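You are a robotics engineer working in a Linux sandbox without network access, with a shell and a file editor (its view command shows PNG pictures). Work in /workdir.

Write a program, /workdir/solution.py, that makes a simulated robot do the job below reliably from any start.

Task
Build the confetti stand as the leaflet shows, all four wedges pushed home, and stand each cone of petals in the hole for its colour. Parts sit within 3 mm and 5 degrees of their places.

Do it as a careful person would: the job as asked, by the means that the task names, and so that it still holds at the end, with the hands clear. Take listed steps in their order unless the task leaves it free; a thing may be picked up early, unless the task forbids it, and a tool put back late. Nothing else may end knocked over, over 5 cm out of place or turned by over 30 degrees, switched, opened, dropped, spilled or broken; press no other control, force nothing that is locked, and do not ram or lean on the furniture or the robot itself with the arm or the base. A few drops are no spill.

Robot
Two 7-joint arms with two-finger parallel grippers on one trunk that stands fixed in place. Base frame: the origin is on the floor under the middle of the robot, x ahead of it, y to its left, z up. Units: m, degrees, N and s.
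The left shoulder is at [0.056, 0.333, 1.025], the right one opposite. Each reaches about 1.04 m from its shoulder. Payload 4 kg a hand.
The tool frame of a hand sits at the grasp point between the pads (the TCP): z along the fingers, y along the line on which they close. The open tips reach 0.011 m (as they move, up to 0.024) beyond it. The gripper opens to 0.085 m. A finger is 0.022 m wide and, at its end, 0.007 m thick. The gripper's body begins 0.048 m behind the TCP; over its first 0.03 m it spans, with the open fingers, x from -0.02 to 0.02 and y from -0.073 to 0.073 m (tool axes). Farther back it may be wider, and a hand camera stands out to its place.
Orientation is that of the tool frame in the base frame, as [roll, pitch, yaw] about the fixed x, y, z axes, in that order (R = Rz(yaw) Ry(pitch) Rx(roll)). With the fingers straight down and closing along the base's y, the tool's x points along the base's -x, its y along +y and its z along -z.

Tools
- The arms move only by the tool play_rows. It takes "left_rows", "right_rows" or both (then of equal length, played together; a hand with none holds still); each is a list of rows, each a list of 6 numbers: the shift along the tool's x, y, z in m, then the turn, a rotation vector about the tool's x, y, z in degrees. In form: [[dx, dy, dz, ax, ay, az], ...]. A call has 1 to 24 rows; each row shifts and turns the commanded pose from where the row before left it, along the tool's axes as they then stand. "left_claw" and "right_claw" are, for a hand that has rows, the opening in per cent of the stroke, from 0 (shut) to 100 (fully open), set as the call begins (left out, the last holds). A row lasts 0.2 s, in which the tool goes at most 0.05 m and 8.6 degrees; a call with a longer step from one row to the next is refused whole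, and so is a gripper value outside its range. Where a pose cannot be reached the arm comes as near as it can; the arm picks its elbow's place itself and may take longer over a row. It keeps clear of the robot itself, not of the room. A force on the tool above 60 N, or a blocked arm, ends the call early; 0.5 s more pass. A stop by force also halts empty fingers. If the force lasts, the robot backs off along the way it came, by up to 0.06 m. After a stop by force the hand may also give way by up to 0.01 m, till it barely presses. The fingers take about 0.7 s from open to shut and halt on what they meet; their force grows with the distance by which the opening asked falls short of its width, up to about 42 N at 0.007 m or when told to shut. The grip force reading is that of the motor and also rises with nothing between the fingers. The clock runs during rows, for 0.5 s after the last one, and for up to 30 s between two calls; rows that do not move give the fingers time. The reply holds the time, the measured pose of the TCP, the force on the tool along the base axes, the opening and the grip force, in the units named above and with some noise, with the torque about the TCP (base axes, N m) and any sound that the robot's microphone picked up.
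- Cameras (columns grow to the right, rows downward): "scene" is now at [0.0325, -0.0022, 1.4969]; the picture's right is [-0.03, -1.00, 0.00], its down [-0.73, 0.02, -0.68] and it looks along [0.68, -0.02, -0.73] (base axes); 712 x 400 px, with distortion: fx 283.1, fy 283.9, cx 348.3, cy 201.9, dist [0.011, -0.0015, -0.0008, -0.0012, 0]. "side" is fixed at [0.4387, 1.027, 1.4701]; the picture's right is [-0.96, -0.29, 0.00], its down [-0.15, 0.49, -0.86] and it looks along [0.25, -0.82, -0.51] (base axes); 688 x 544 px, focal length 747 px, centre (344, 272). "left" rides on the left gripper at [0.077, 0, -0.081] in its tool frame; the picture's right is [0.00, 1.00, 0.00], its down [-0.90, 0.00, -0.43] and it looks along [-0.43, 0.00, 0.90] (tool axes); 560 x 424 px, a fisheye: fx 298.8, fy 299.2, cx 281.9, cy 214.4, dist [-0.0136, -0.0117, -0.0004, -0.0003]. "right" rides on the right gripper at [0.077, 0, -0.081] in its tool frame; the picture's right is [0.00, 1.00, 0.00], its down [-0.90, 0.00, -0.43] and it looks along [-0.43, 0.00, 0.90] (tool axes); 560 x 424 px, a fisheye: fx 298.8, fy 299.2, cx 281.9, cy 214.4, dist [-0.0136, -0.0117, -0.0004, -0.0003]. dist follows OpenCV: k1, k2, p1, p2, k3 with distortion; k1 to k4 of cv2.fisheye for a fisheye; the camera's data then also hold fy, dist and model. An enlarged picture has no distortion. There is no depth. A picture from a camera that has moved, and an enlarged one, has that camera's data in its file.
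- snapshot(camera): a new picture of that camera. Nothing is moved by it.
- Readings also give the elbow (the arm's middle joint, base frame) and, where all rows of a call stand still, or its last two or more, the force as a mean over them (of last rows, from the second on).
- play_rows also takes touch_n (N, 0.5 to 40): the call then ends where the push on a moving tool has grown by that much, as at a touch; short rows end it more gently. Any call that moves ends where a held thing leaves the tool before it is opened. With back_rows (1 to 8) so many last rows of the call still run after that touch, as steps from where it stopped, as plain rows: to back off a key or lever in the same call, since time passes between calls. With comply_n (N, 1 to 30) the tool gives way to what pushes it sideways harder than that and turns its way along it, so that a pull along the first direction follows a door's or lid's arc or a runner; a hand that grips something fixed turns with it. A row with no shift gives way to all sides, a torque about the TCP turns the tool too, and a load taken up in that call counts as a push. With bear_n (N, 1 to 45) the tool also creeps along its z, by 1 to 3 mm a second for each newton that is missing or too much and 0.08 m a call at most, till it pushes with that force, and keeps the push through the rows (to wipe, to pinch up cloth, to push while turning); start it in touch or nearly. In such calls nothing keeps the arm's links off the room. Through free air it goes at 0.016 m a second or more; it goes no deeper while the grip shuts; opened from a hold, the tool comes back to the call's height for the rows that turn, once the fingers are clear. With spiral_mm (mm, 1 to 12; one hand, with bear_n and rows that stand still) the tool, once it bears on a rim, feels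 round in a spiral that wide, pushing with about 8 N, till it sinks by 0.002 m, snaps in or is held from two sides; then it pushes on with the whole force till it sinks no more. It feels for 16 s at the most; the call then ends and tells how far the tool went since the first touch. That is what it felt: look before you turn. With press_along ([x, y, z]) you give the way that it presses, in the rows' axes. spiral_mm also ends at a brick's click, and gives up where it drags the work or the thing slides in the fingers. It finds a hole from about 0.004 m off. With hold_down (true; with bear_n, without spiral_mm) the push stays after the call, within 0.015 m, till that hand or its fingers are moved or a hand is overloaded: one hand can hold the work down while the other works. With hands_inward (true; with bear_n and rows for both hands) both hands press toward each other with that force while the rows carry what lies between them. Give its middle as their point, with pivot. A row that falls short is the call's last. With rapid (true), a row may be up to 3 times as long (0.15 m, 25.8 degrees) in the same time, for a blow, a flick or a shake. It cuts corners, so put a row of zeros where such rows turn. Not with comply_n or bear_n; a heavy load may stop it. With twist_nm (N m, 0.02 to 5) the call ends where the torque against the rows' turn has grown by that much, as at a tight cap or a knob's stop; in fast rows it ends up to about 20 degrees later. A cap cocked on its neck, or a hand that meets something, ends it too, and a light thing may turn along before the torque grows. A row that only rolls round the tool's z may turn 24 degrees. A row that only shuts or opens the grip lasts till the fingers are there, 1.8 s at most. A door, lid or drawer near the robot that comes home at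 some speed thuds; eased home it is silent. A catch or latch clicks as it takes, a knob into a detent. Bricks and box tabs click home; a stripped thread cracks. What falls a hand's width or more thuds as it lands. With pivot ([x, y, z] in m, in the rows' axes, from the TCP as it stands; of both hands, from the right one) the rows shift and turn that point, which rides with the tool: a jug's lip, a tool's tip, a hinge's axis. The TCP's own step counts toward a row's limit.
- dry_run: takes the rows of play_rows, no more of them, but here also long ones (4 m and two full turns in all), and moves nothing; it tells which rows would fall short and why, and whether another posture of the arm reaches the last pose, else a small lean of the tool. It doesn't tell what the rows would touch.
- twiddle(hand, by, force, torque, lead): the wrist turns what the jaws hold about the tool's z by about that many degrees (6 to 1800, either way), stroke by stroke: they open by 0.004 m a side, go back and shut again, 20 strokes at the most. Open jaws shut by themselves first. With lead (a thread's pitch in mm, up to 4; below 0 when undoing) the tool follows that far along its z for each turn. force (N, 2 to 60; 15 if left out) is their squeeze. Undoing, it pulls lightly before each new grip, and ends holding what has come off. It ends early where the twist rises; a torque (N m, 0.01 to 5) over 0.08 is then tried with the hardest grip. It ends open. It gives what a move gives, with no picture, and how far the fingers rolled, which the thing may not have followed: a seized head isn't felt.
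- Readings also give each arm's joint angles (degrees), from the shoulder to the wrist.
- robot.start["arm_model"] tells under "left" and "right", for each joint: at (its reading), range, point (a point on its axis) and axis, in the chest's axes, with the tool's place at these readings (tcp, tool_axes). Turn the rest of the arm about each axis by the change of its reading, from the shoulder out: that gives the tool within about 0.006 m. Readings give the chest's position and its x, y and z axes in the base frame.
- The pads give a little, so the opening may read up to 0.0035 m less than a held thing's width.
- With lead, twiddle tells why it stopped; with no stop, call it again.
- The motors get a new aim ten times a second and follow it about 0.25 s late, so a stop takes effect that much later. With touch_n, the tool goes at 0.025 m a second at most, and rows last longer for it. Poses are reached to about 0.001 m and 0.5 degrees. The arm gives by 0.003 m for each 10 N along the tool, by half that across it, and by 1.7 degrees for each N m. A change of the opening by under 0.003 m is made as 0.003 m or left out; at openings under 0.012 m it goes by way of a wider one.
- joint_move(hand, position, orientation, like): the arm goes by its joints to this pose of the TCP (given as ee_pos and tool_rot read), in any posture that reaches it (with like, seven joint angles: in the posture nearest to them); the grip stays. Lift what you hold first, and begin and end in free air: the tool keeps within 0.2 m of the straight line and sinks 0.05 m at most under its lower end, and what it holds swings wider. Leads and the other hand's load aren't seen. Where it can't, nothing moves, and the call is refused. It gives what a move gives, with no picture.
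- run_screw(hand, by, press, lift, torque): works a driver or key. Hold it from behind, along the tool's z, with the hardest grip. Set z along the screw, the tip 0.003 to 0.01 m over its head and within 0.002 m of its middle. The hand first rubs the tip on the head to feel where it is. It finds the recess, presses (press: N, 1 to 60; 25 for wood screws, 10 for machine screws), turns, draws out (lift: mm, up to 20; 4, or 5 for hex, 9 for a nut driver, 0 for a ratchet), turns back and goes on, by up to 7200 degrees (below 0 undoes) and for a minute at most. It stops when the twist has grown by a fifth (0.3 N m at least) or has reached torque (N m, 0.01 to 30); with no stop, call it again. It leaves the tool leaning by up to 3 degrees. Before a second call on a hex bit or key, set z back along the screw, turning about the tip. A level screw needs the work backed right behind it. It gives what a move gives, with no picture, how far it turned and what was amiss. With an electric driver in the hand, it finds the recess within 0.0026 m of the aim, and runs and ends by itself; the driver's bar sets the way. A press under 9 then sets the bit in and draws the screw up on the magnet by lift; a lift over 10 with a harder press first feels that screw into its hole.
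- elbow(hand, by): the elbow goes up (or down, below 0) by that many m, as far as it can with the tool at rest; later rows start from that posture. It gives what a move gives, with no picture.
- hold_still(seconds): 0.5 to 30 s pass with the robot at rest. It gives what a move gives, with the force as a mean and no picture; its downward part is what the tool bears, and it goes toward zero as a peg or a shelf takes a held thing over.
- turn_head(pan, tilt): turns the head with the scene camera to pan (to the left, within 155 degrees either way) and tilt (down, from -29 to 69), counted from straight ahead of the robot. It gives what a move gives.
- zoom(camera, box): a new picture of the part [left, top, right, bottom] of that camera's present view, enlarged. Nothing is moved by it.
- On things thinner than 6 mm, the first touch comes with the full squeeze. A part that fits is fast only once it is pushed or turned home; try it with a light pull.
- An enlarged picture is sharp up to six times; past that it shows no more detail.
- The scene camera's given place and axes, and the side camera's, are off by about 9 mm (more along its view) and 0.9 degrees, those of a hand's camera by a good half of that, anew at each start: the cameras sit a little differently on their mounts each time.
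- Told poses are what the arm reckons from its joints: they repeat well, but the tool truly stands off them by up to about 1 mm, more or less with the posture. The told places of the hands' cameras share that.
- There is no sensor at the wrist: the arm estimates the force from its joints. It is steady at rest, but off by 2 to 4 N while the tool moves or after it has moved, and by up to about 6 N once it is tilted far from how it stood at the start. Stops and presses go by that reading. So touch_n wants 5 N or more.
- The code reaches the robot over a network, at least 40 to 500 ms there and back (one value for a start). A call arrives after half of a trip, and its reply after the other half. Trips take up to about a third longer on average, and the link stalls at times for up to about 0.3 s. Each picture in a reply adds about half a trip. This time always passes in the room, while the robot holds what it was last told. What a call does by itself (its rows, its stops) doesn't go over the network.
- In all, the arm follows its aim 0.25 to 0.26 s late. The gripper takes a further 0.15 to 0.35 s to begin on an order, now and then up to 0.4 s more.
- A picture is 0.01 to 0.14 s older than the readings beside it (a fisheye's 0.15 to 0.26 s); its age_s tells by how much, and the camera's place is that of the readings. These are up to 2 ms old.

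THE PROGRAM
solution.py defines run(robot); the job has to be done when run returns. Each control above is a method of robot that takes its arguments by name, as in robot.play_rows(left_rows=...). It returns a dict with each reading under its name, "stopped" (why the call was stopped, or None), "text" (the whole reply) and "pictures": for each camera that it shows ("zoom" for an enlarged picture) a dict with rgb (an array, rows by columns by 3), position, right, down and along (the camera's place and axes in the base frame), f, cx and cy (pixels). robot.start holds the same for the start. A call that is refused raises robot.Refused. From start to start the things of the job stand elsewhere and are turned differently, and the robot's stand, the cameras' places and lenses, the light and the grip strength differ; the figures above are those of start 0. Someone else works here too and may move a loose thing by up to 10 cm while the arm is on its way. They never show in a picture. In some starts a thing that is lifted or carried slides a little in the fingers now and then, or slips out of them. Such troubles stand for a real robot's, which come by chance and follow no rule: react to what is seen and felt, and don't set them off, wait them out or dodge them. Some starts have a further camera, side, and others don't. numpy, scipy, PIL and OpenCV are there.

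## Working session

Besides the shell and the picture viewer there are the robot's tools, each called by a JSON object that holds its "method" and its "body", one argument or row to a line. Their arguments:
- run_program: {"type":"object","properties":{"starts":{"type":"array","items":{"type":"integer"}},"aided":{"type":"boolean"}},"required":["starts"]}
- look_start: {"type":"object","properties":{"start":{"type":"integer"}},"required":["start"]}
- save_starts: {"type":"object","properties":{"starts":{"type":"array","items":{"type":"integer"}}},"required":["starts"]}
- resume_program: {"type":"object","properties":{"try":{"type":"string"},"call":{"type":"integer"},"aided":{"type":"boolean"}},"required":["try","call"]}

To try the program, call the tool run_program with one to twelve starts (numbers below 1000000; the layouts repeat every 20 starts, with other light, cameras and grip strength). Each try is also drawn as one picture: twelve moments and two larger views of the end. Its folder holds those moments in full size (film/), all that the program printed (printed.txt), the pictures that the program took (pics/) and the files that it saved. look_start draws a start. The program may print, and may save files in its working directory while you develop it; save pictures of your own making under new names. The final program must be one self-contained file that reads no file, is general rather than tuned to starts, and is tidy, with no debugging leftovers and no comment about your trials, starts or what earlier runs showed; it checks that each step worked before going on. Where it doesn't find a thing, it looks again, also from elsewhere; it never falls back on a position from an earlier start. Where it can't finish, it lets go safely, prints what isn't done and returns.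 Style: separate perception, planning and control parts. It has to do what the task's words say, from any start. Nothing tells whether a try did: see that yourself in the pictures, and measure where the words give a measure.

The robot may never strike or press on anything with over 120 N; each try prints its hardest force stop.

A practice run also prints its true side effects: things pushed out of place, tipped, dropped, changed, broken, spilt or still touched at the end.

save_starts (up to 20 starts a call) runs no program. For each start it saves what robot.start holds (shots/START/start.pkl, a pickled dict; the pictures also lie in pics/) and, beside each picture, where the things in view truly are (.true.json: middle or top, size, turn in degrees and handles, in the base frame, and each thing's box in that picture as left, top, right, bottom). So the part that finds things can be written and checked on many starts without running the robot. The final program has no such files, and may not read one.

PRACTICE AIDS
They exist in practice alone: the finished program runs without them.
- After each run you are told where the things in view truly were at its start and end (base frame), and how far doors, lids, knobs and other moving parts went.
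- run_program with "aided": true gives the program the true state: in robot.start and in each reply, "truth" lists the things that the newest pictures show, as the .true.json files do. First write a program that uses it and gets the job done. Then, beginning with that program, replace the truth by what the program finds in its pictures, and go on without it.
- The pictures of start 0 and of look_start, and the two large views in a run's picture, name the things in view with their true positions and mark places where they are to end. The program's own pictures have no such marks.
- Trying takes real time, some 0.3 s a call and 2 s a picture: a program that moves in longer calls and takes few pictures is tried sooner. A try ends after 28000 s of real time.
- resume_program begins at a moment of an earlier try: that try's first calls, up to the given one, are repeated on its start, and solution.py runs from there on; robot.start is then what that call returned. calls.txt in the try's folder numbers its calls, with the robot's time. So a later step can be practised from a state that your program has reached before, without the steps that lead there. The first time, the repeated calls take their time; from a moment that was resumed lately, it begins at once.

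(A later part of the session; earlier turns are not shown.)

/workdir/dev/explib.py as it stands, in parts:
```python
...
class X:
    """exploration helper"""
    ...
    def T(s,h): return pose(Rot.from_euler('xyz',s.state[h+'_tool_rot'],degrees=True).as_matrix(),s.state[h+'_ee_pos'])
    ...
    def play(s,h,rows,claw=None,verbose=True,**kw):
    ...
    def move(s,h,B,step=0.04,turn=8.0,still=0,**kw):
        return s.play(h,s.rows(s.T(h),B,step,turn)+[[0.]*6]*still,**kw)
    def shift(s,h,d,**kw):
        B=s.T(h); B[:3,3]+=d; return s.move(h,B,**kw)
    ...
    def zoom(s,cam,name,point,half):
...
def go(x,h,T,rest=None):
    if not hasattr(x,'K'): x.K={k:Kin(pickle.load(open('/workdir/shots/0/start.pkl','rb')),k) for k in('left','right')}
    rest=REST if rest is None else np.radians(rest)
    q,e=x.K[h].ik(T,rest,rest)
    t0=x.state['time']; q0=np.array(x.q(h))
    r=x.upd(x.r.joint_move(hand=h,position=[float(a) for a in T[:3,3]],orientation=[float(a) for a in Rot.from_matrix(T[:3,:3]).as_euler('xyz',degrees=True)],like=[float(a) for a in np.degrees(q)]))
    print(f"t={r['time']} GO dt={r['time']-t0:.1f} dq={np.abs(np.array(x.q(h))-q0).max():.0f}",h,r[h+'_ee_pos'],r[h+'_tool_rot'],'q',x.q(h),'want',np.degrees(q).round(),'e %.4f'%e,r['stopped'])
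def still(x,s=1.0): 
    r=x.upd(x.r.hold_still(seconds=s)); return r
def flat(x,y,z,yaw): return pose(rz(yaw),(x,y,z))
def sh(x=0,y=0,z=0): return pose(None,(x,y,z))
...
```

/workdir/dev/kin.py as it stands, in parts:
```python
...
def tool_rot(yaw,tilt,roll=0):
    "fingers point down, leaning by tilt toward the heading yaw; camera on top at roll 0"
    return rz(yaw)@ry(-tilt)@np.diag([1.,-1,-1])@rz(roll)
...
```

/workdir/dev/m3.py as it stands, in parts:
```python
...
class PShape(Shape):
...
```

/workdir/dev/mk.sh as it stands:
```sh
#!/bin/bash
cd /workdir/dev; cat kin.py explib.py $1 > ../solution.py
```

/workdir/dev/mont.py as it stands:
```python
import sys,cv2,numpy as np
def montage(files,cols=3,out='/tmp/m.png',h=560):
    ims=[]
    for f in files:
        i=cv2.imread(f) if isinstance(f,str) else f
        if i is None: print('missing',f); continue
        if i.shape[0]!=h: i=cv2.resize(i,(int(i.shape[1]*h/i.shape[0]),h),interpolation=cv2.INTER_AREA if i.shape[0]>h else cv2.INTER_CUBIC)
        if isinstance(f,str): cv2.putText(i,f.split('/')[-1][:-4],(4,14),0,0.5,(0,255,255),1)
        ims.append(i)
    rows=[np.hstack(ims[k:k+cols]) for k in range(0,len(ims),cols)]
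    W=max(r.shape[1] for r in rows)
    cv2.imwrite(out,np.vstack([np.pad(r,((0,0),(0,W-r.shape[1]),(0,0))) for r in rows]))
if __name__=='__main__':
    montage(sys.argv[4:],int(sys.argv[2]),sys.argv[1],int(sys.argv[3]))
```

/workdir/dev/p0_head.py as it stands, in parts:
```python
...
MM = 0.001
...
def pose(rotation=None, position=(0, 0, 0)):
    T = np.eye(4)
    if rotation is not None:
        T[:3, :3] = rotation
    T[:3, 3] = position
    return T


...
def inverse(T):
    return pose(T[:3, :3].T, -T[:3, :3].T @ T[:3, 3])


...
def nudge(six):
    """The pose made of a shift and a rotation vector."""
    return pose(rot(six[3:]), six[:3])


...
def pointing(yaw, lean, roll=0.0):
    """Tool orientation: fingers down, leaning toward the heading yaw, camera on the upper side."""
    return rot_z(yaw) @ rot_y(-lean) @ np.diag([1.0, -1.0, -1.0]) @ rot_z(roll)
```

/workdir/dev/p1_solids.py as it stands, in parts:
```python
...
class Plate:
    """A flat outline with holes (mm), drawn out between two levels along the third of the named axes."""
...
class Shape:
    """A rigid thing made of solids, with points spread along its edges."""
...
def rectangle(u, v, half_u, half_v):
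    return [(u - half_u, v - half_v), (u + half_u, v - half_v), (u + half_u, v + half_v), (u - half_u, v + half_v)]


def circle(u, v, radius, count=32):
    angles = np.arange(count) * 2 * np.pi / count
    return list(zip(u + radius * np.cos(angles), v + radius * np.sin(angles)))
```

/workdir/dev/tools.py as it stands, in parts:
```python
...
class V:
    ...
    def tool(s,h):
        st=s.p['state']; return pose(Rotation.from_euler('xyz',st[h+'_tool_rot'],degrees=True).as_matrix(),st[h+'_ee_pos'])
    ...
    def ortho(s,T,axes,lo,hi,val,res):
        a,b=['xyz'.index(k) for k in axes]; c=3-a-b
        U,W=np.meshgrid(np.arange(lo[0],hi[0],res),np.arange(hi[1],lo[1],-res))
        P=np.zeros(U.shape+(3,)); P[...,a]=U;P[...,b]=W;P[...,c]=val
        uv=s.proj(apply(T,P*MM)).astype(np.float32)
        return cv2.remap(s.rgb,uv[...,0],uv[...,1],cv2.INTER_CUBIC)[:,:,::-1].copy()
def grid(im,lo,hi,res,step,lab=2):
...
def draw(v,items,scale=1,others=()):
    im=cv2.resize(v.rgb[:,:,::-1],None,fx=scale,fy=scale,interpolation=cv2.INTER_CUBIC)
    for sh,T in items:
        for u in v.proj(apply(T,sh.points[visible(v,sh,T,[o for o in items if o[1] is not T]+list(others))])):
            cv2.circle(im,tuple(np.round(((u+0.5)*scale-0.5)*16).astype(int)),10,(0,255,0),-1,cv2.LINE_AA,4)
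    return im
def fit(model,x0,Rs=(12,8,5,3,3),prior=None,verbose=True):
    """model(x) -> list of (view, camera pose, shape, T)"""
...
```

View /tmp/a.png

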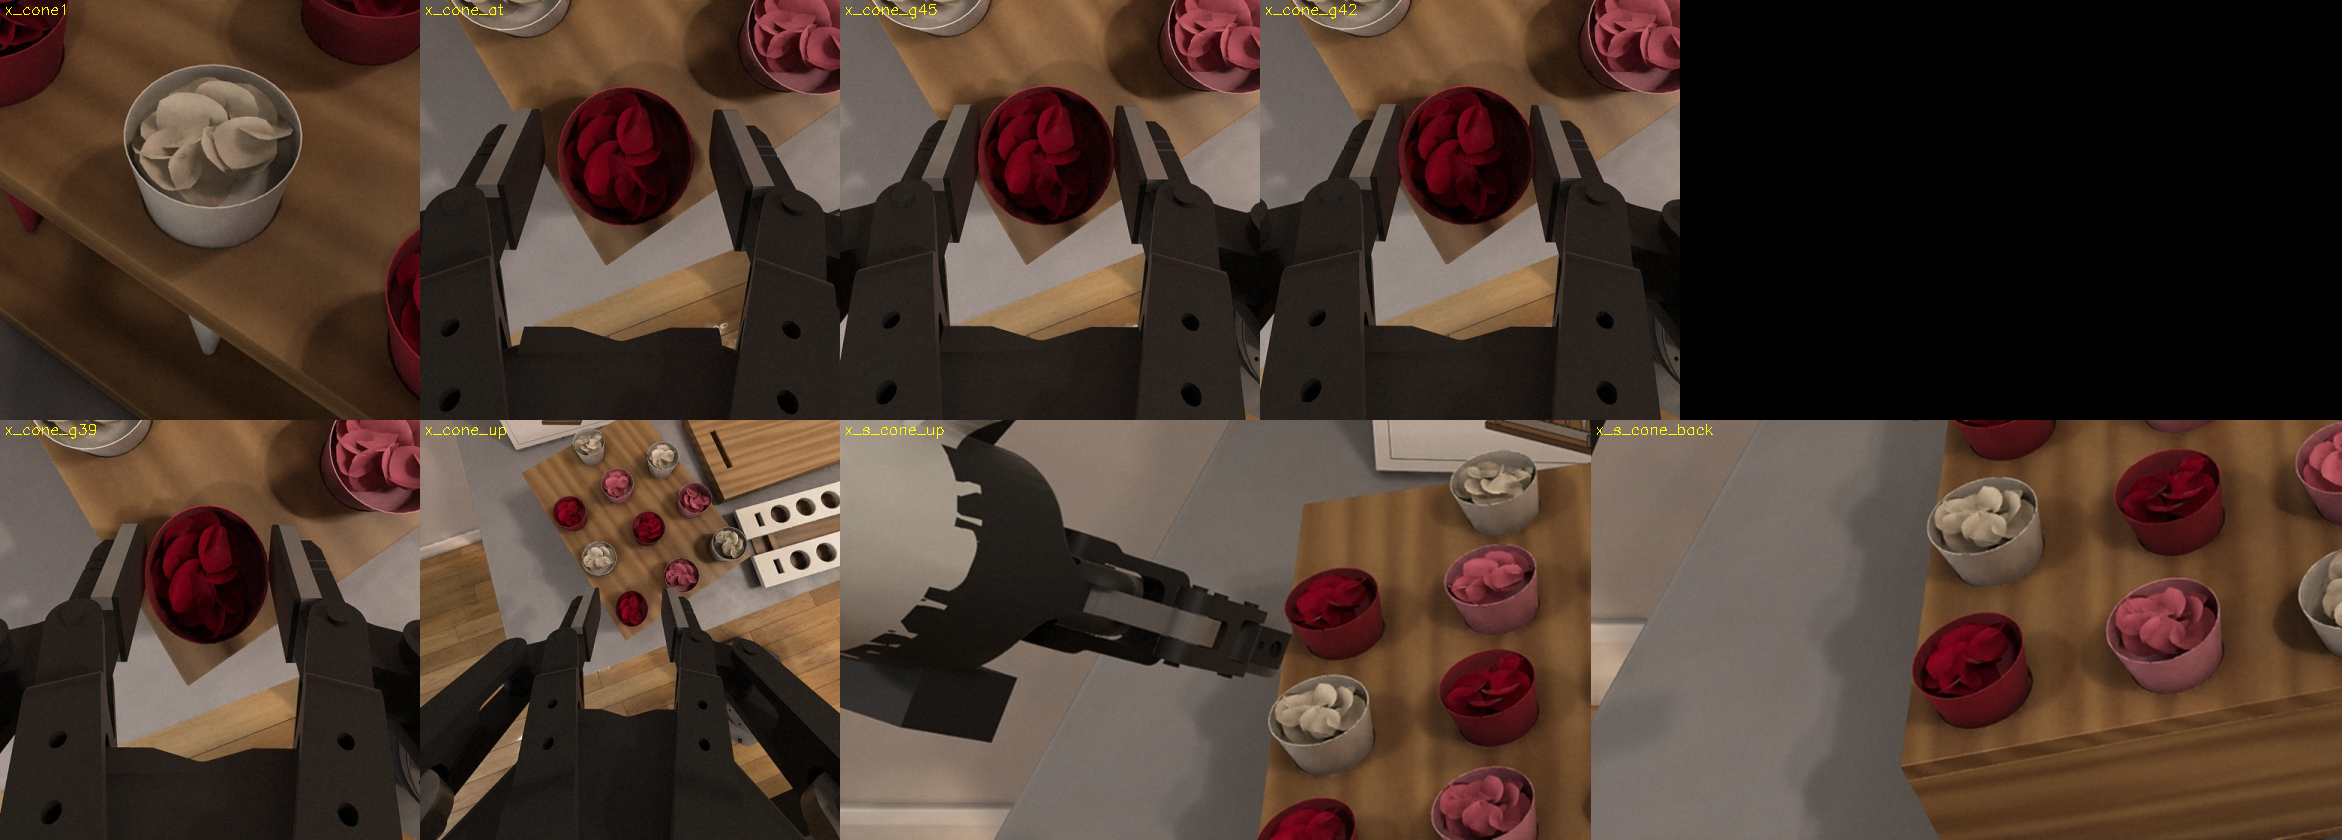

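```bash
cd /workdir/dev; R=../runs/007_start0; python3 mont.py /tmp/a.png 4 440 $R/x_rail_end-1.png $R/x_sign_end-1.png $R/x_shelf_slot.png $R/x_shelf_in.png $R/x_wedge_at.png $R/x_wedge_held.png $R/x_wedge_l0.png $R/x_wedge_l1.png && echo ok; grep -n "" $R/calls.txt | sed -n '22,40p' | tr '\n' ';'
```

```text
ok
22:22 40.2 s hold_still;23:23 40.3 s zoom;24:24 50.0 s joint_move;25:25 52.1 s hold_still;26:26 52.1 s zoom;27:27 53.6 s play_rows;28:28 58.9 s joint_move;29:29 61.0 s play_rows;30:30 62.6 s hold_still;31:31 63.4 s play_rows;32:32 63.5 s zoom;33:33 64.8 s play_rows;34:34 65.8 s hold_still;35:35 65.9 s zoom;36:36 67.3 s play_rows;37:37 68.3 s hold_still;38:38 68.4 s zoom;39:39 69.8 s play_rows;40:40 70.9 s hold_still;
```

View /tmp/a.png

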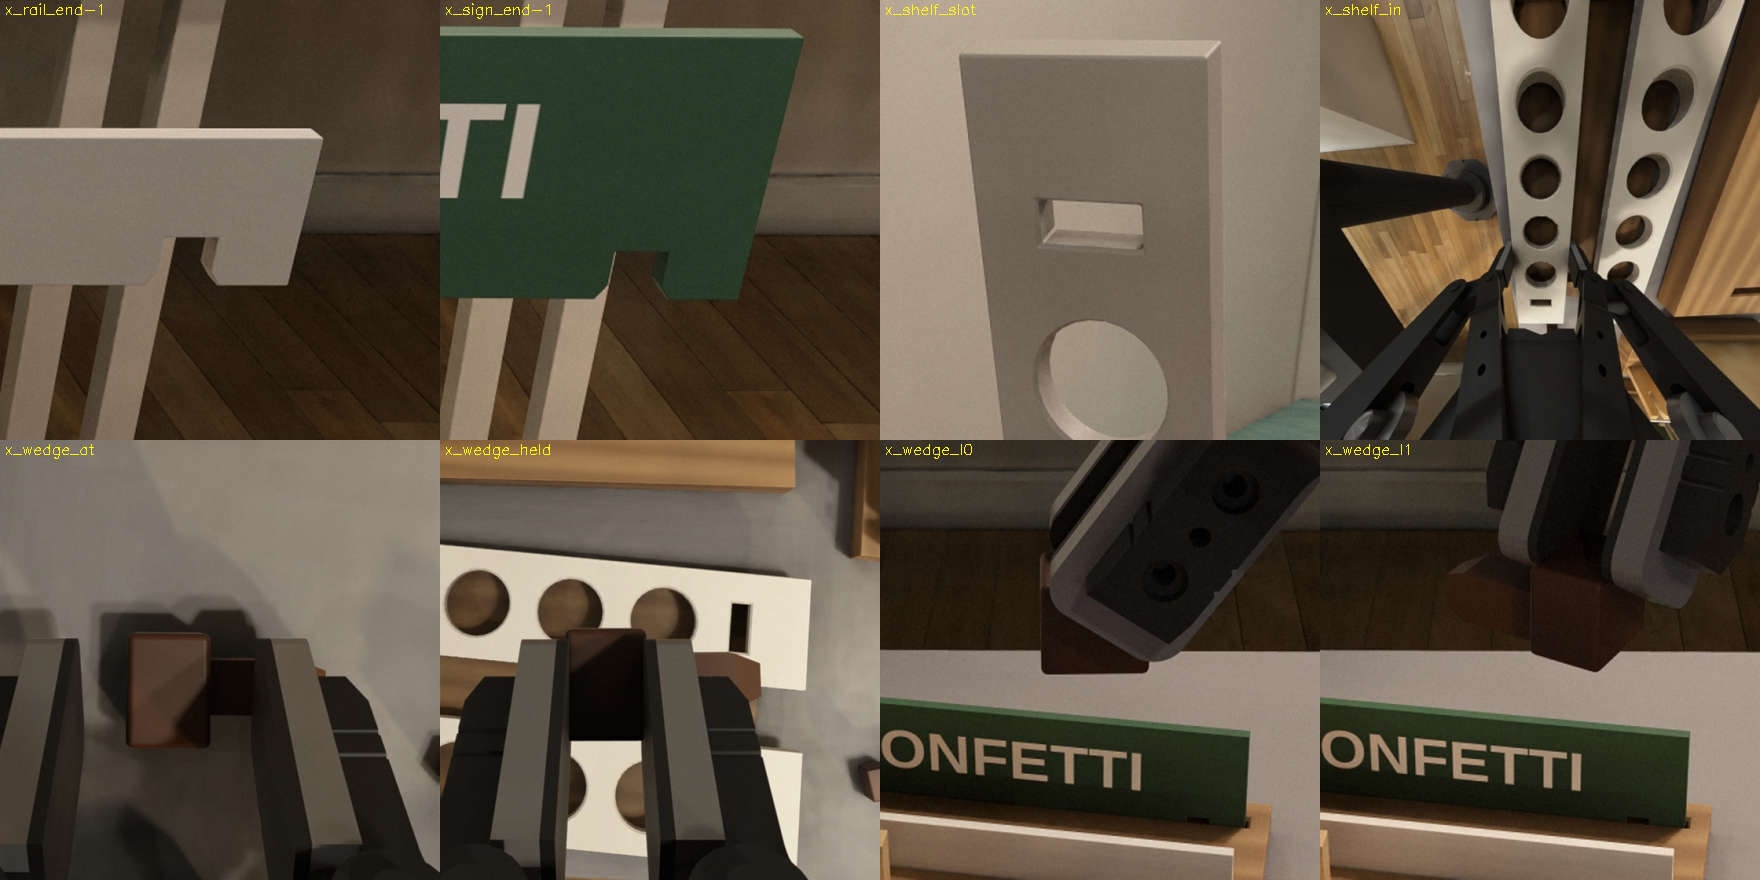

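```bash
cd /workdir/dev; cat > e5.py <<'E'
def run(robot):
    x=X(robot); x.cam=pickle.load(open('/workdir/shots/0/start.pkl','rb'))['pictures']
    C=np.array([0.56,0.370,0.857]); u=np.array([0.0700,0.0168,0]); v=np.array([0.0168,-0.0700,0])
    R=tool_rot(-20,35)
    first=True
    for (i,j),g in zip([(0,0),(1,0),(2,0),(0,1),(1,1),(2,1),(0,2)],[42.0,41.6,41.2,40.8,40.4,40.0,39.5]):
        c=C+i*u+j*v; B=pose(R,c)@sh(z=-0.008)
        if first: go(x,'left',sh(z=0.1)@B); first=False
        x.move('left',sh(z=0.05)@B,claw=52/85*100,verbose=False); x.move('left',B,step=0.015,verbose=False); x.move('left',B,verbose=False)
        r=x.play('left',[[0.]*6],claw=g/85*100,verbose=False); out=[(r['left_finger_gap'],r['left_gripper_force'])]
        for k in range(3): r=still(x,0.5); out.append((r['left_finger_gap'],r['left_gripper_force']))
        r=x.shift('left',[0,0,0.035],step=0.005,verbose=False); out.append((r['left_finger_gap'],r['left_gripper_force'],r['stopped']))
        print(g,out)
        x.zoom('left',f'up{g}',x.T('left')[:3,3],0.05)
        x.move('left',sh(z=0.001)@B,step=0.005,verbose=False); x.play('left',[[0.]*6],claw=52/85*100,verbose=False)
        x.zoom('left',f'after{g}',c,0.04)
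        x.shift('left',[0,0,0.05],step=0.02,verbose=False)
E
./mk.sh e5.py
```

```text
(no output)
```

{"method": "resume_program", "body": {
  "try": "007_start0",
  "call": 27,
  "aided": true
}}

```text
start 0: the program ran to its end; ended at 161 s after 92 calls; force stops 0; side effects: none; picture: runs/008_start0/film.png
truly, at the start (base frame, m): stand base middle [0.778, -0.018, 0.751], turned -90.0 degrees; stand side middle [0.74, -0.25, 0.845], turned -94.0 degrees; stand side middle [0.735, -0.309, 0.845], turned -94.0 degrees; front rail middle [0.702, -0.416, 0.761], turned -9.0 degrees; sign board middle [0.694, -0.466, 0.772], turned -9.0 degrees; cone shelf middle [0.532, -0.019, 0.758], turned -94.0 degrees; locking wedge middle [0.536, -0.241, 0.747], turned 102.0 degrees; locking wedge middle [0.52, -0.298, 0.747], turned -76.0 degrees; cone shelf middle [0.618, -0.025, 0.758], turned -94.0 degrees; locking wedge middle [0.58, -0.251, 0.747], turned 92.0 degrees; locking wedge middle [0.564, -0.299, 0.747], turned -114.0 degrees; confetti cone middle [0.63, 0.387, 0.802], turned -77.0 degrees; confetti cone middle [0.717, 0.334, 0.802], turned -27.0 degrees; confetti cone middle [0.56, 0.37, 0.802], turned 23.0 degrees; confetti cone middle [0.663, 0.247, 0.802], turned 73.0 degrees; confetti cone middle [0.787, 0.35, 0.802], turned 123.0 degrees
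truly, at the end (base frame, m): stand base middle [0.778, -0.018, 0.751], turned -90.0 degrees; stand side middle [0.74, -0.25, 0.845], turned -94.0 degrees; stand side middle [0.735, -0.309, 0.845], turned -94.0 degrees; front rail middle [0.702, -0.416, 0.761], turned -9.0 degrees; sign board middle [0.694, -0.466, 0.772], turned -9.0 degrees; cone shelf middle [0.532, -0.019, 0.758], turned -94.0 degrees; locking wedge middle [0.536, -0.241, 0.747], turned 102.0 degrees; locking wedge middle [0.52, -0.298, 0.747], turned -76.0 degrees; cone shelf middle [0.618, -0.025, 0.758], turned -94.0 degrees; locking wedge middle [0.58, -0.251, 0.747], turned 92.0 degrees; locking wedge middle [0.564, -0.299, 0.747], turned -114.0 degrees; confetti cone middle [0.63, 0.388, 0.802], turned -77.0 degrees; confetti cone middle [0.717, 0.334, 0.801], turned -24.0 degrees; confetti cone middle [0.56, 0.37, 0.802], turned 21.0 degrees; confetti cone middle [0.664, 0.247, 0.802], turned 73.0 degrees; confetti cone middle [0.787, 0.351, 0.802], turned 124.0 degrees
t=58.6 GO dt=5.0 dq=84 left [0.5557, 0.3717, 0.9638] [-179.7, -35.2, -20.3] q [-52.6, 21.9, -45.5, 116.1, -9.7, 18.2, 42.0] want [-53.  22. -46. 116.  -8.  18.  40.] e 0.0000 None
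42.0 [(0.0424, 0.0), (0.0424, 0.1), (0.0424, 0.0), (0.0424, 0.1), (0.0424, 0.0, None)]
41.6 [(0.0416, 0.9), (0.0416, 1.2), (0.0416, 0.4), (0.0416, 0.5), (0.0416, 0.2, None)]
41.2 [(0.0416, 0.6), (0.0416, 0.2), (0.0416, 0.4), (0.0416, 0.2), (0.0416, 0.4, None)]
40.8 [(0.0412, 1.6), (0.0412, 1.1), (0.0412, 1.5), (0.0412, 1.7), (0.0412, 1.4, None)]
40.4 [(0.0416, 1.5), (0.0416, 1.1), (0.0416, 0.9), (0.0416, 1.2), (0.0416, 1.6, None)]
40.0 [(0.0412, 1.6), (0.0412, 2.5), (0.0412, 2.0), (0.0412, 1.6), (0.0412, 1.7, None)]
39.5 [(0.0412, 3.0), (0.0412, 3.4), (0.0412, 2.9), (0.0412, 2.3), (0.0412, 2.6, None)]
```

```bash
cd /workdir/dev; R=../runs/008_start0; python3 mont.py /tmp/a.png 7 250 $(for g in 42.0 41.6 41.2 40.8 40.4 40.0 39.5; do echo $R/x_up$g.png; done) $(for g in 42.0 41.6 41.2 40.8 40.4 40.0 39.5; do echo $R/x_after$g.png; done) && echo ok
```

```text
ok
```

View /tmp/a.png

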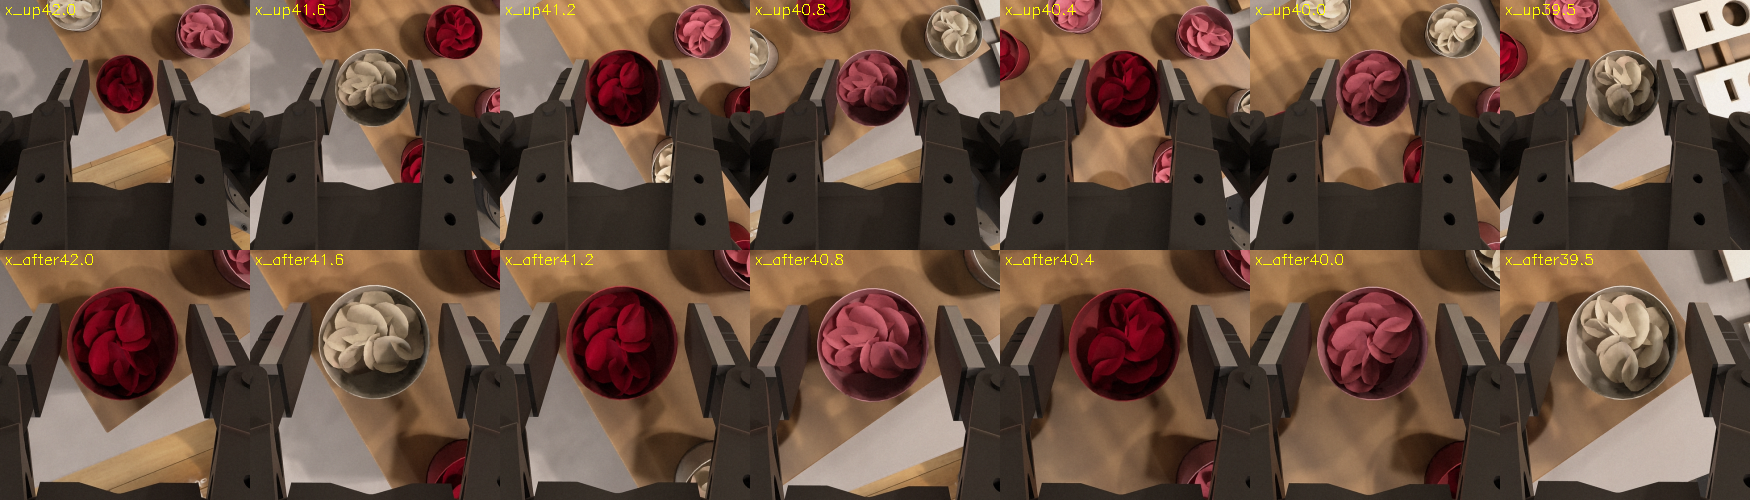

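```bash
cd /workdir/dev; cat > m6.py <<'E'
from tools import *
D='/workdir/runs/007_start0/x_'
cal=pickle.load(open('cal004.pkl','rb'))
def o(v,T,axes,lo,hi,val,res,step): return grid(v.ortho(T,axes,lo,hi,val,res),lo,hi,res,step)
H=flat(0.702,-0.416,0.74,-9)
v0=V(D+'fix0.pkl',cal['r']); v1=V(D+'fix1.pkl',cal['r'])
a=np.vstack([o(v0,H,'xy',(-180,-90),(180,40),18,0.4,10),o(v1,H,'xy',(-180,-90),(180,40),18,0.4,10)])
R=flat(0.7395,-0.2503,0.74,-3.9); v=V(D+'fix2.pkl',cal['r']); w=V('/workdir/runs/006_start0/x_held1.pkl',cal['l'])
b=np.vstack([o(v,R,'xy',(-120,-95),(120,35),20,0.4,10),o(w,R,'xy',(-120,-95),(120,35),20,0.4,10)])
S=flat(0.575,-0.022,0.74,-4); v=V(D+'fix3.pkl',cal['r']); w=V(D+'fix4.pkl',cal['r'])
c=np.hstack([o(v,S,'yx',(-190,-90),(190,90),14,0.507,10),o(w,S,'yx',(-190,-90),(190,90),14,0.507,10)])
cv2.imwrite('/tmp/a.png',np.vstack([np.hstack([a,b]),c]))
E
python3 m6.py && python3 mont.py /tmp/b.png 4 440 ../runs/007_start0/x_fix3.png ../runs/007_start0/x_tray1.png ../runs/007_start0/x_tray0.png ../runs/007_start0/x_leaf.png
```

```text
(no output)
```

View /tmp/a.png

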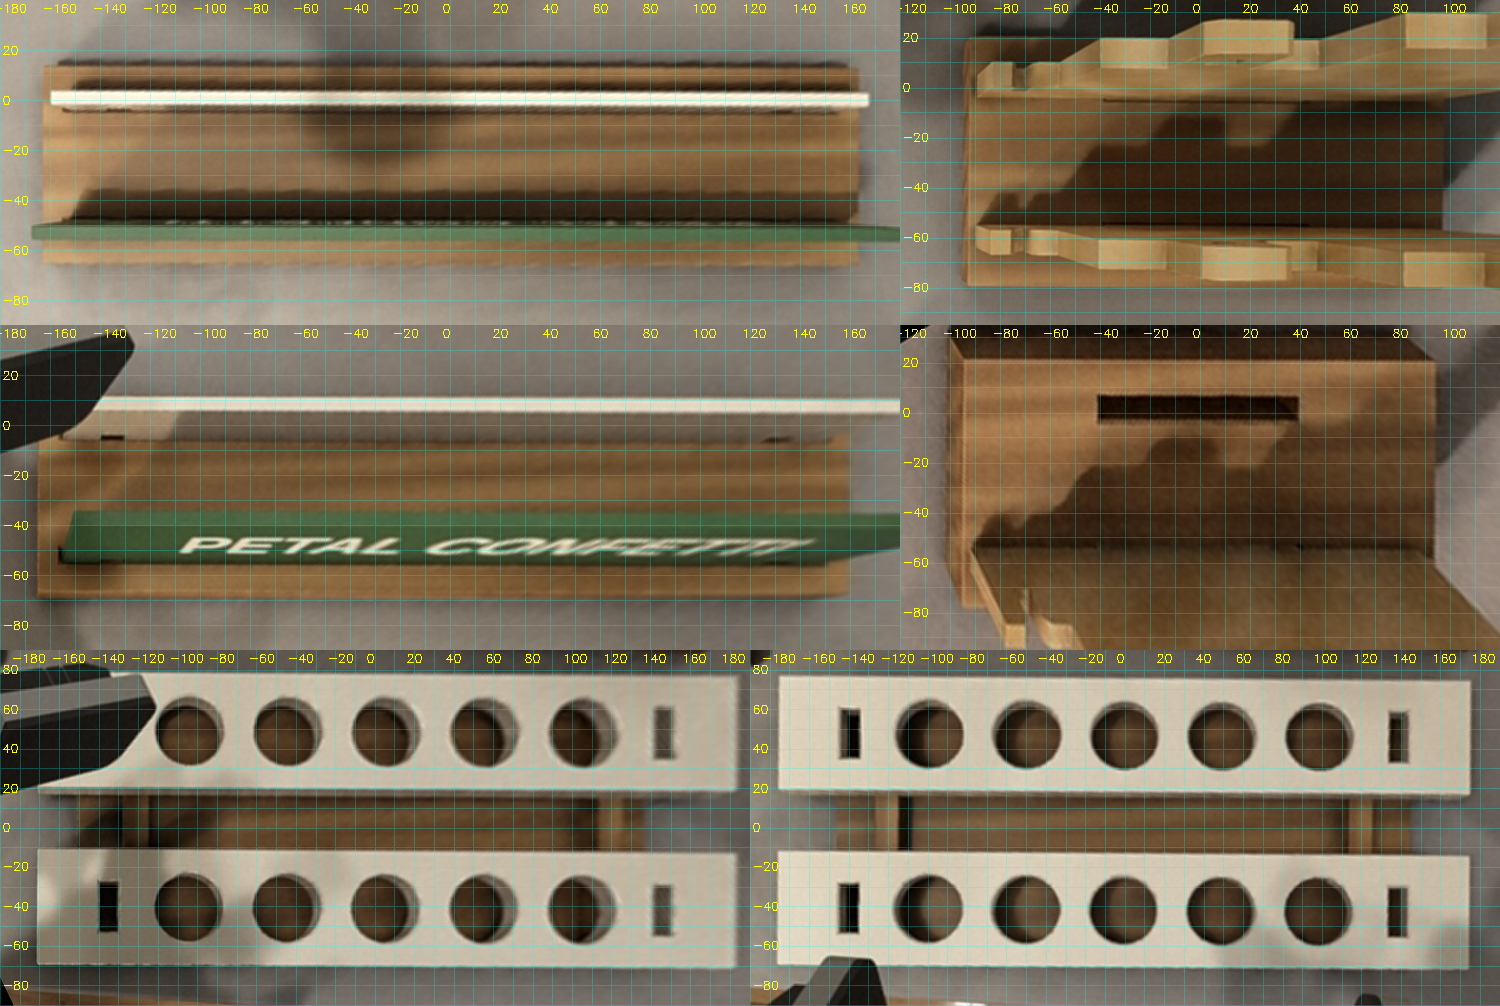

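View /tmp/b.png

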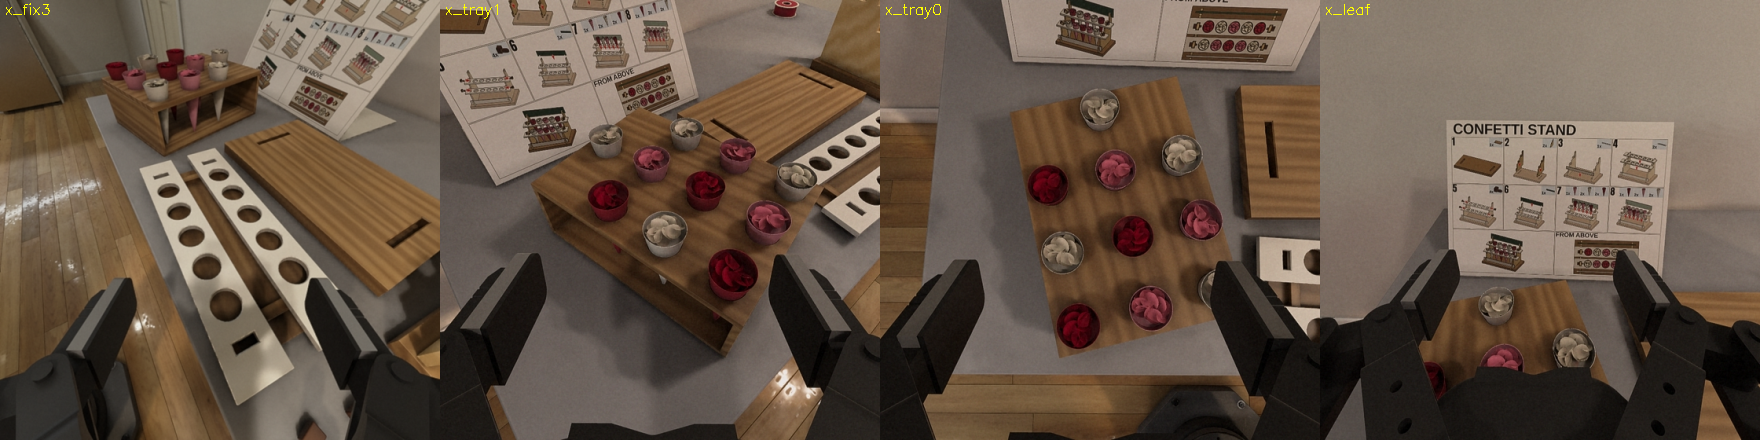

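```bash
cd /workdir/dev; cat > m7.py <<'E'
from tools import *
from m3 import PShape
D='/workdir/runs/007_start0/x_'
cal=pickle.load(open('cal004.pkl','rb'))
def o(v,T,axes,lo,hi,val,res,step): return grid(v.ortho(T,axes,lo,hi,val,res),lo,hi,res,step)
# tray
vs=[V(D+f'tray{i}.pkl',cal['l']) for i in range(3)]
spots=[(i,j) for i in range(3) for j in range(3)]+[(3,1)]
cnt=[];cnt2=[]
def model(x):
    T=flat(0.6815+x[0]*MM,0.3252+x[1]*MM,0.74,13.5+x[2]); p=72+x[3]
    hx,hy,top=135+x[4],99+x[5],93+x[6]
    sh=PShape([Plate(rectangle(x[9],0,hx,hy),(top-6,top))],cnt,2)
    rims=PShape([Plate(circle((i-1.5)*p,(1-j)*p,21+x[7],24),(116.99+x[8],117+x[8])) for i,j in spots],cnt2,3)
    k=rims.face_b[:,2]>0.5
    for a in('points','tangents','face_a','face_b'): setattr(rims,a,getattr(rims,a)[k])
    rims.solids=rims.solids[:1]
    return [(v,v.told@cal['l'],s,T) for v in vs for s in(sh,rims)]
x=fit(model,np.zeros(10),Rs=(14,10,7,5,3,3),verbose=False); print('tray',x)
it=model(x); ims=[draw(v,[(s,T) for w,_,s,T in it if w is v]) for v in vs]
G=pose(pointing(0,25),[-0.01,0,0.042])
for name,h,g in(('rail',30,0.042),('sign',52,0.05)):
    vs2=[V(D+name+n+'.pkl',cal['l']) for n in('','_end-1','_end1')]; T0=vs2[0].tool('right')@inverse(pose(pointing(0,25),[-0.01,0,g])); cnt3=[]
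    def m2(x):
        w,d,cx,cz,p=np.array([5,10,2,3,135])+(x[6:] if len(x)>6 else 0)
        n=lambda c:[(c-w-cx,0),(c-w,cz),(c-w,d),(c+w,d),(c+w,cz),(c+w+cx,0)]
        sh=PShape([Plate([(-155,0),*n(-p),*n(p),(155,0),(155,h),(-155,h)],(-2.5,2.5),'xzy')],cnt3,0.7)
        return [(v,v.told@cal['l'],sh,T0@nudge(x[:6]*MM)) for v in vs2]
    x=fit(m2,np.zeros(6),Rs=(20,14,8,5),verbose=False); x=fit(m2,np.r_[x,np.zeros(5)],Rs=(6,4,3),verbose=False,prior=lambda x:x[6:]*0.3); print(name,x)
    ims.append(draw(vs2[1],[m2(x)[1][2:]]))
v=V(D+'shelf_slot.pkl',cal['l']); v2=V(D+'shelf_under.pkl',cal['l']); T0=v.tool('right')@inverse(pose(pointing(90,10),[0,-0.075,0.006]))
SH=Shape([Plate(rectangle(0,0,28,170),(-9,0),holes=[circle(0,48*k,16.5) for k in range(-2,3)])],1)
x=fit(lambda x:[(w,w.told@cal['l'],SH,T0@nudge(x*MM)) for w in(v,v2)],np.zeros(6),Rs=(30,20,14,8,5,3),verbose=False); print(x)
ims.append(o(v,T0@nudge(x*MM),'xy',(-20,115),(20,155),-9,40/560,2.5))
montage(ims,3,'/tmp/a.png',520)
E
python3 m7.py
```

```text
tray [-0.42  -0.393  0.014  0.223  2.779  1.389 -0.853 -0.507 -0.788 -0.127]
rail [ 0.591  0.271 -1.258  3.09   1.931 -0.86   0.039  0.129 -0.059 -0.131  0.087]
sign [-1.443 -0.041 -2.208 -5.958  3.839  0.082  0.112  0.129 -0.192 -0.285  0.151]
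[ 0.578 -4.875  2.881 19.695 33.563 -7.38 ]
```

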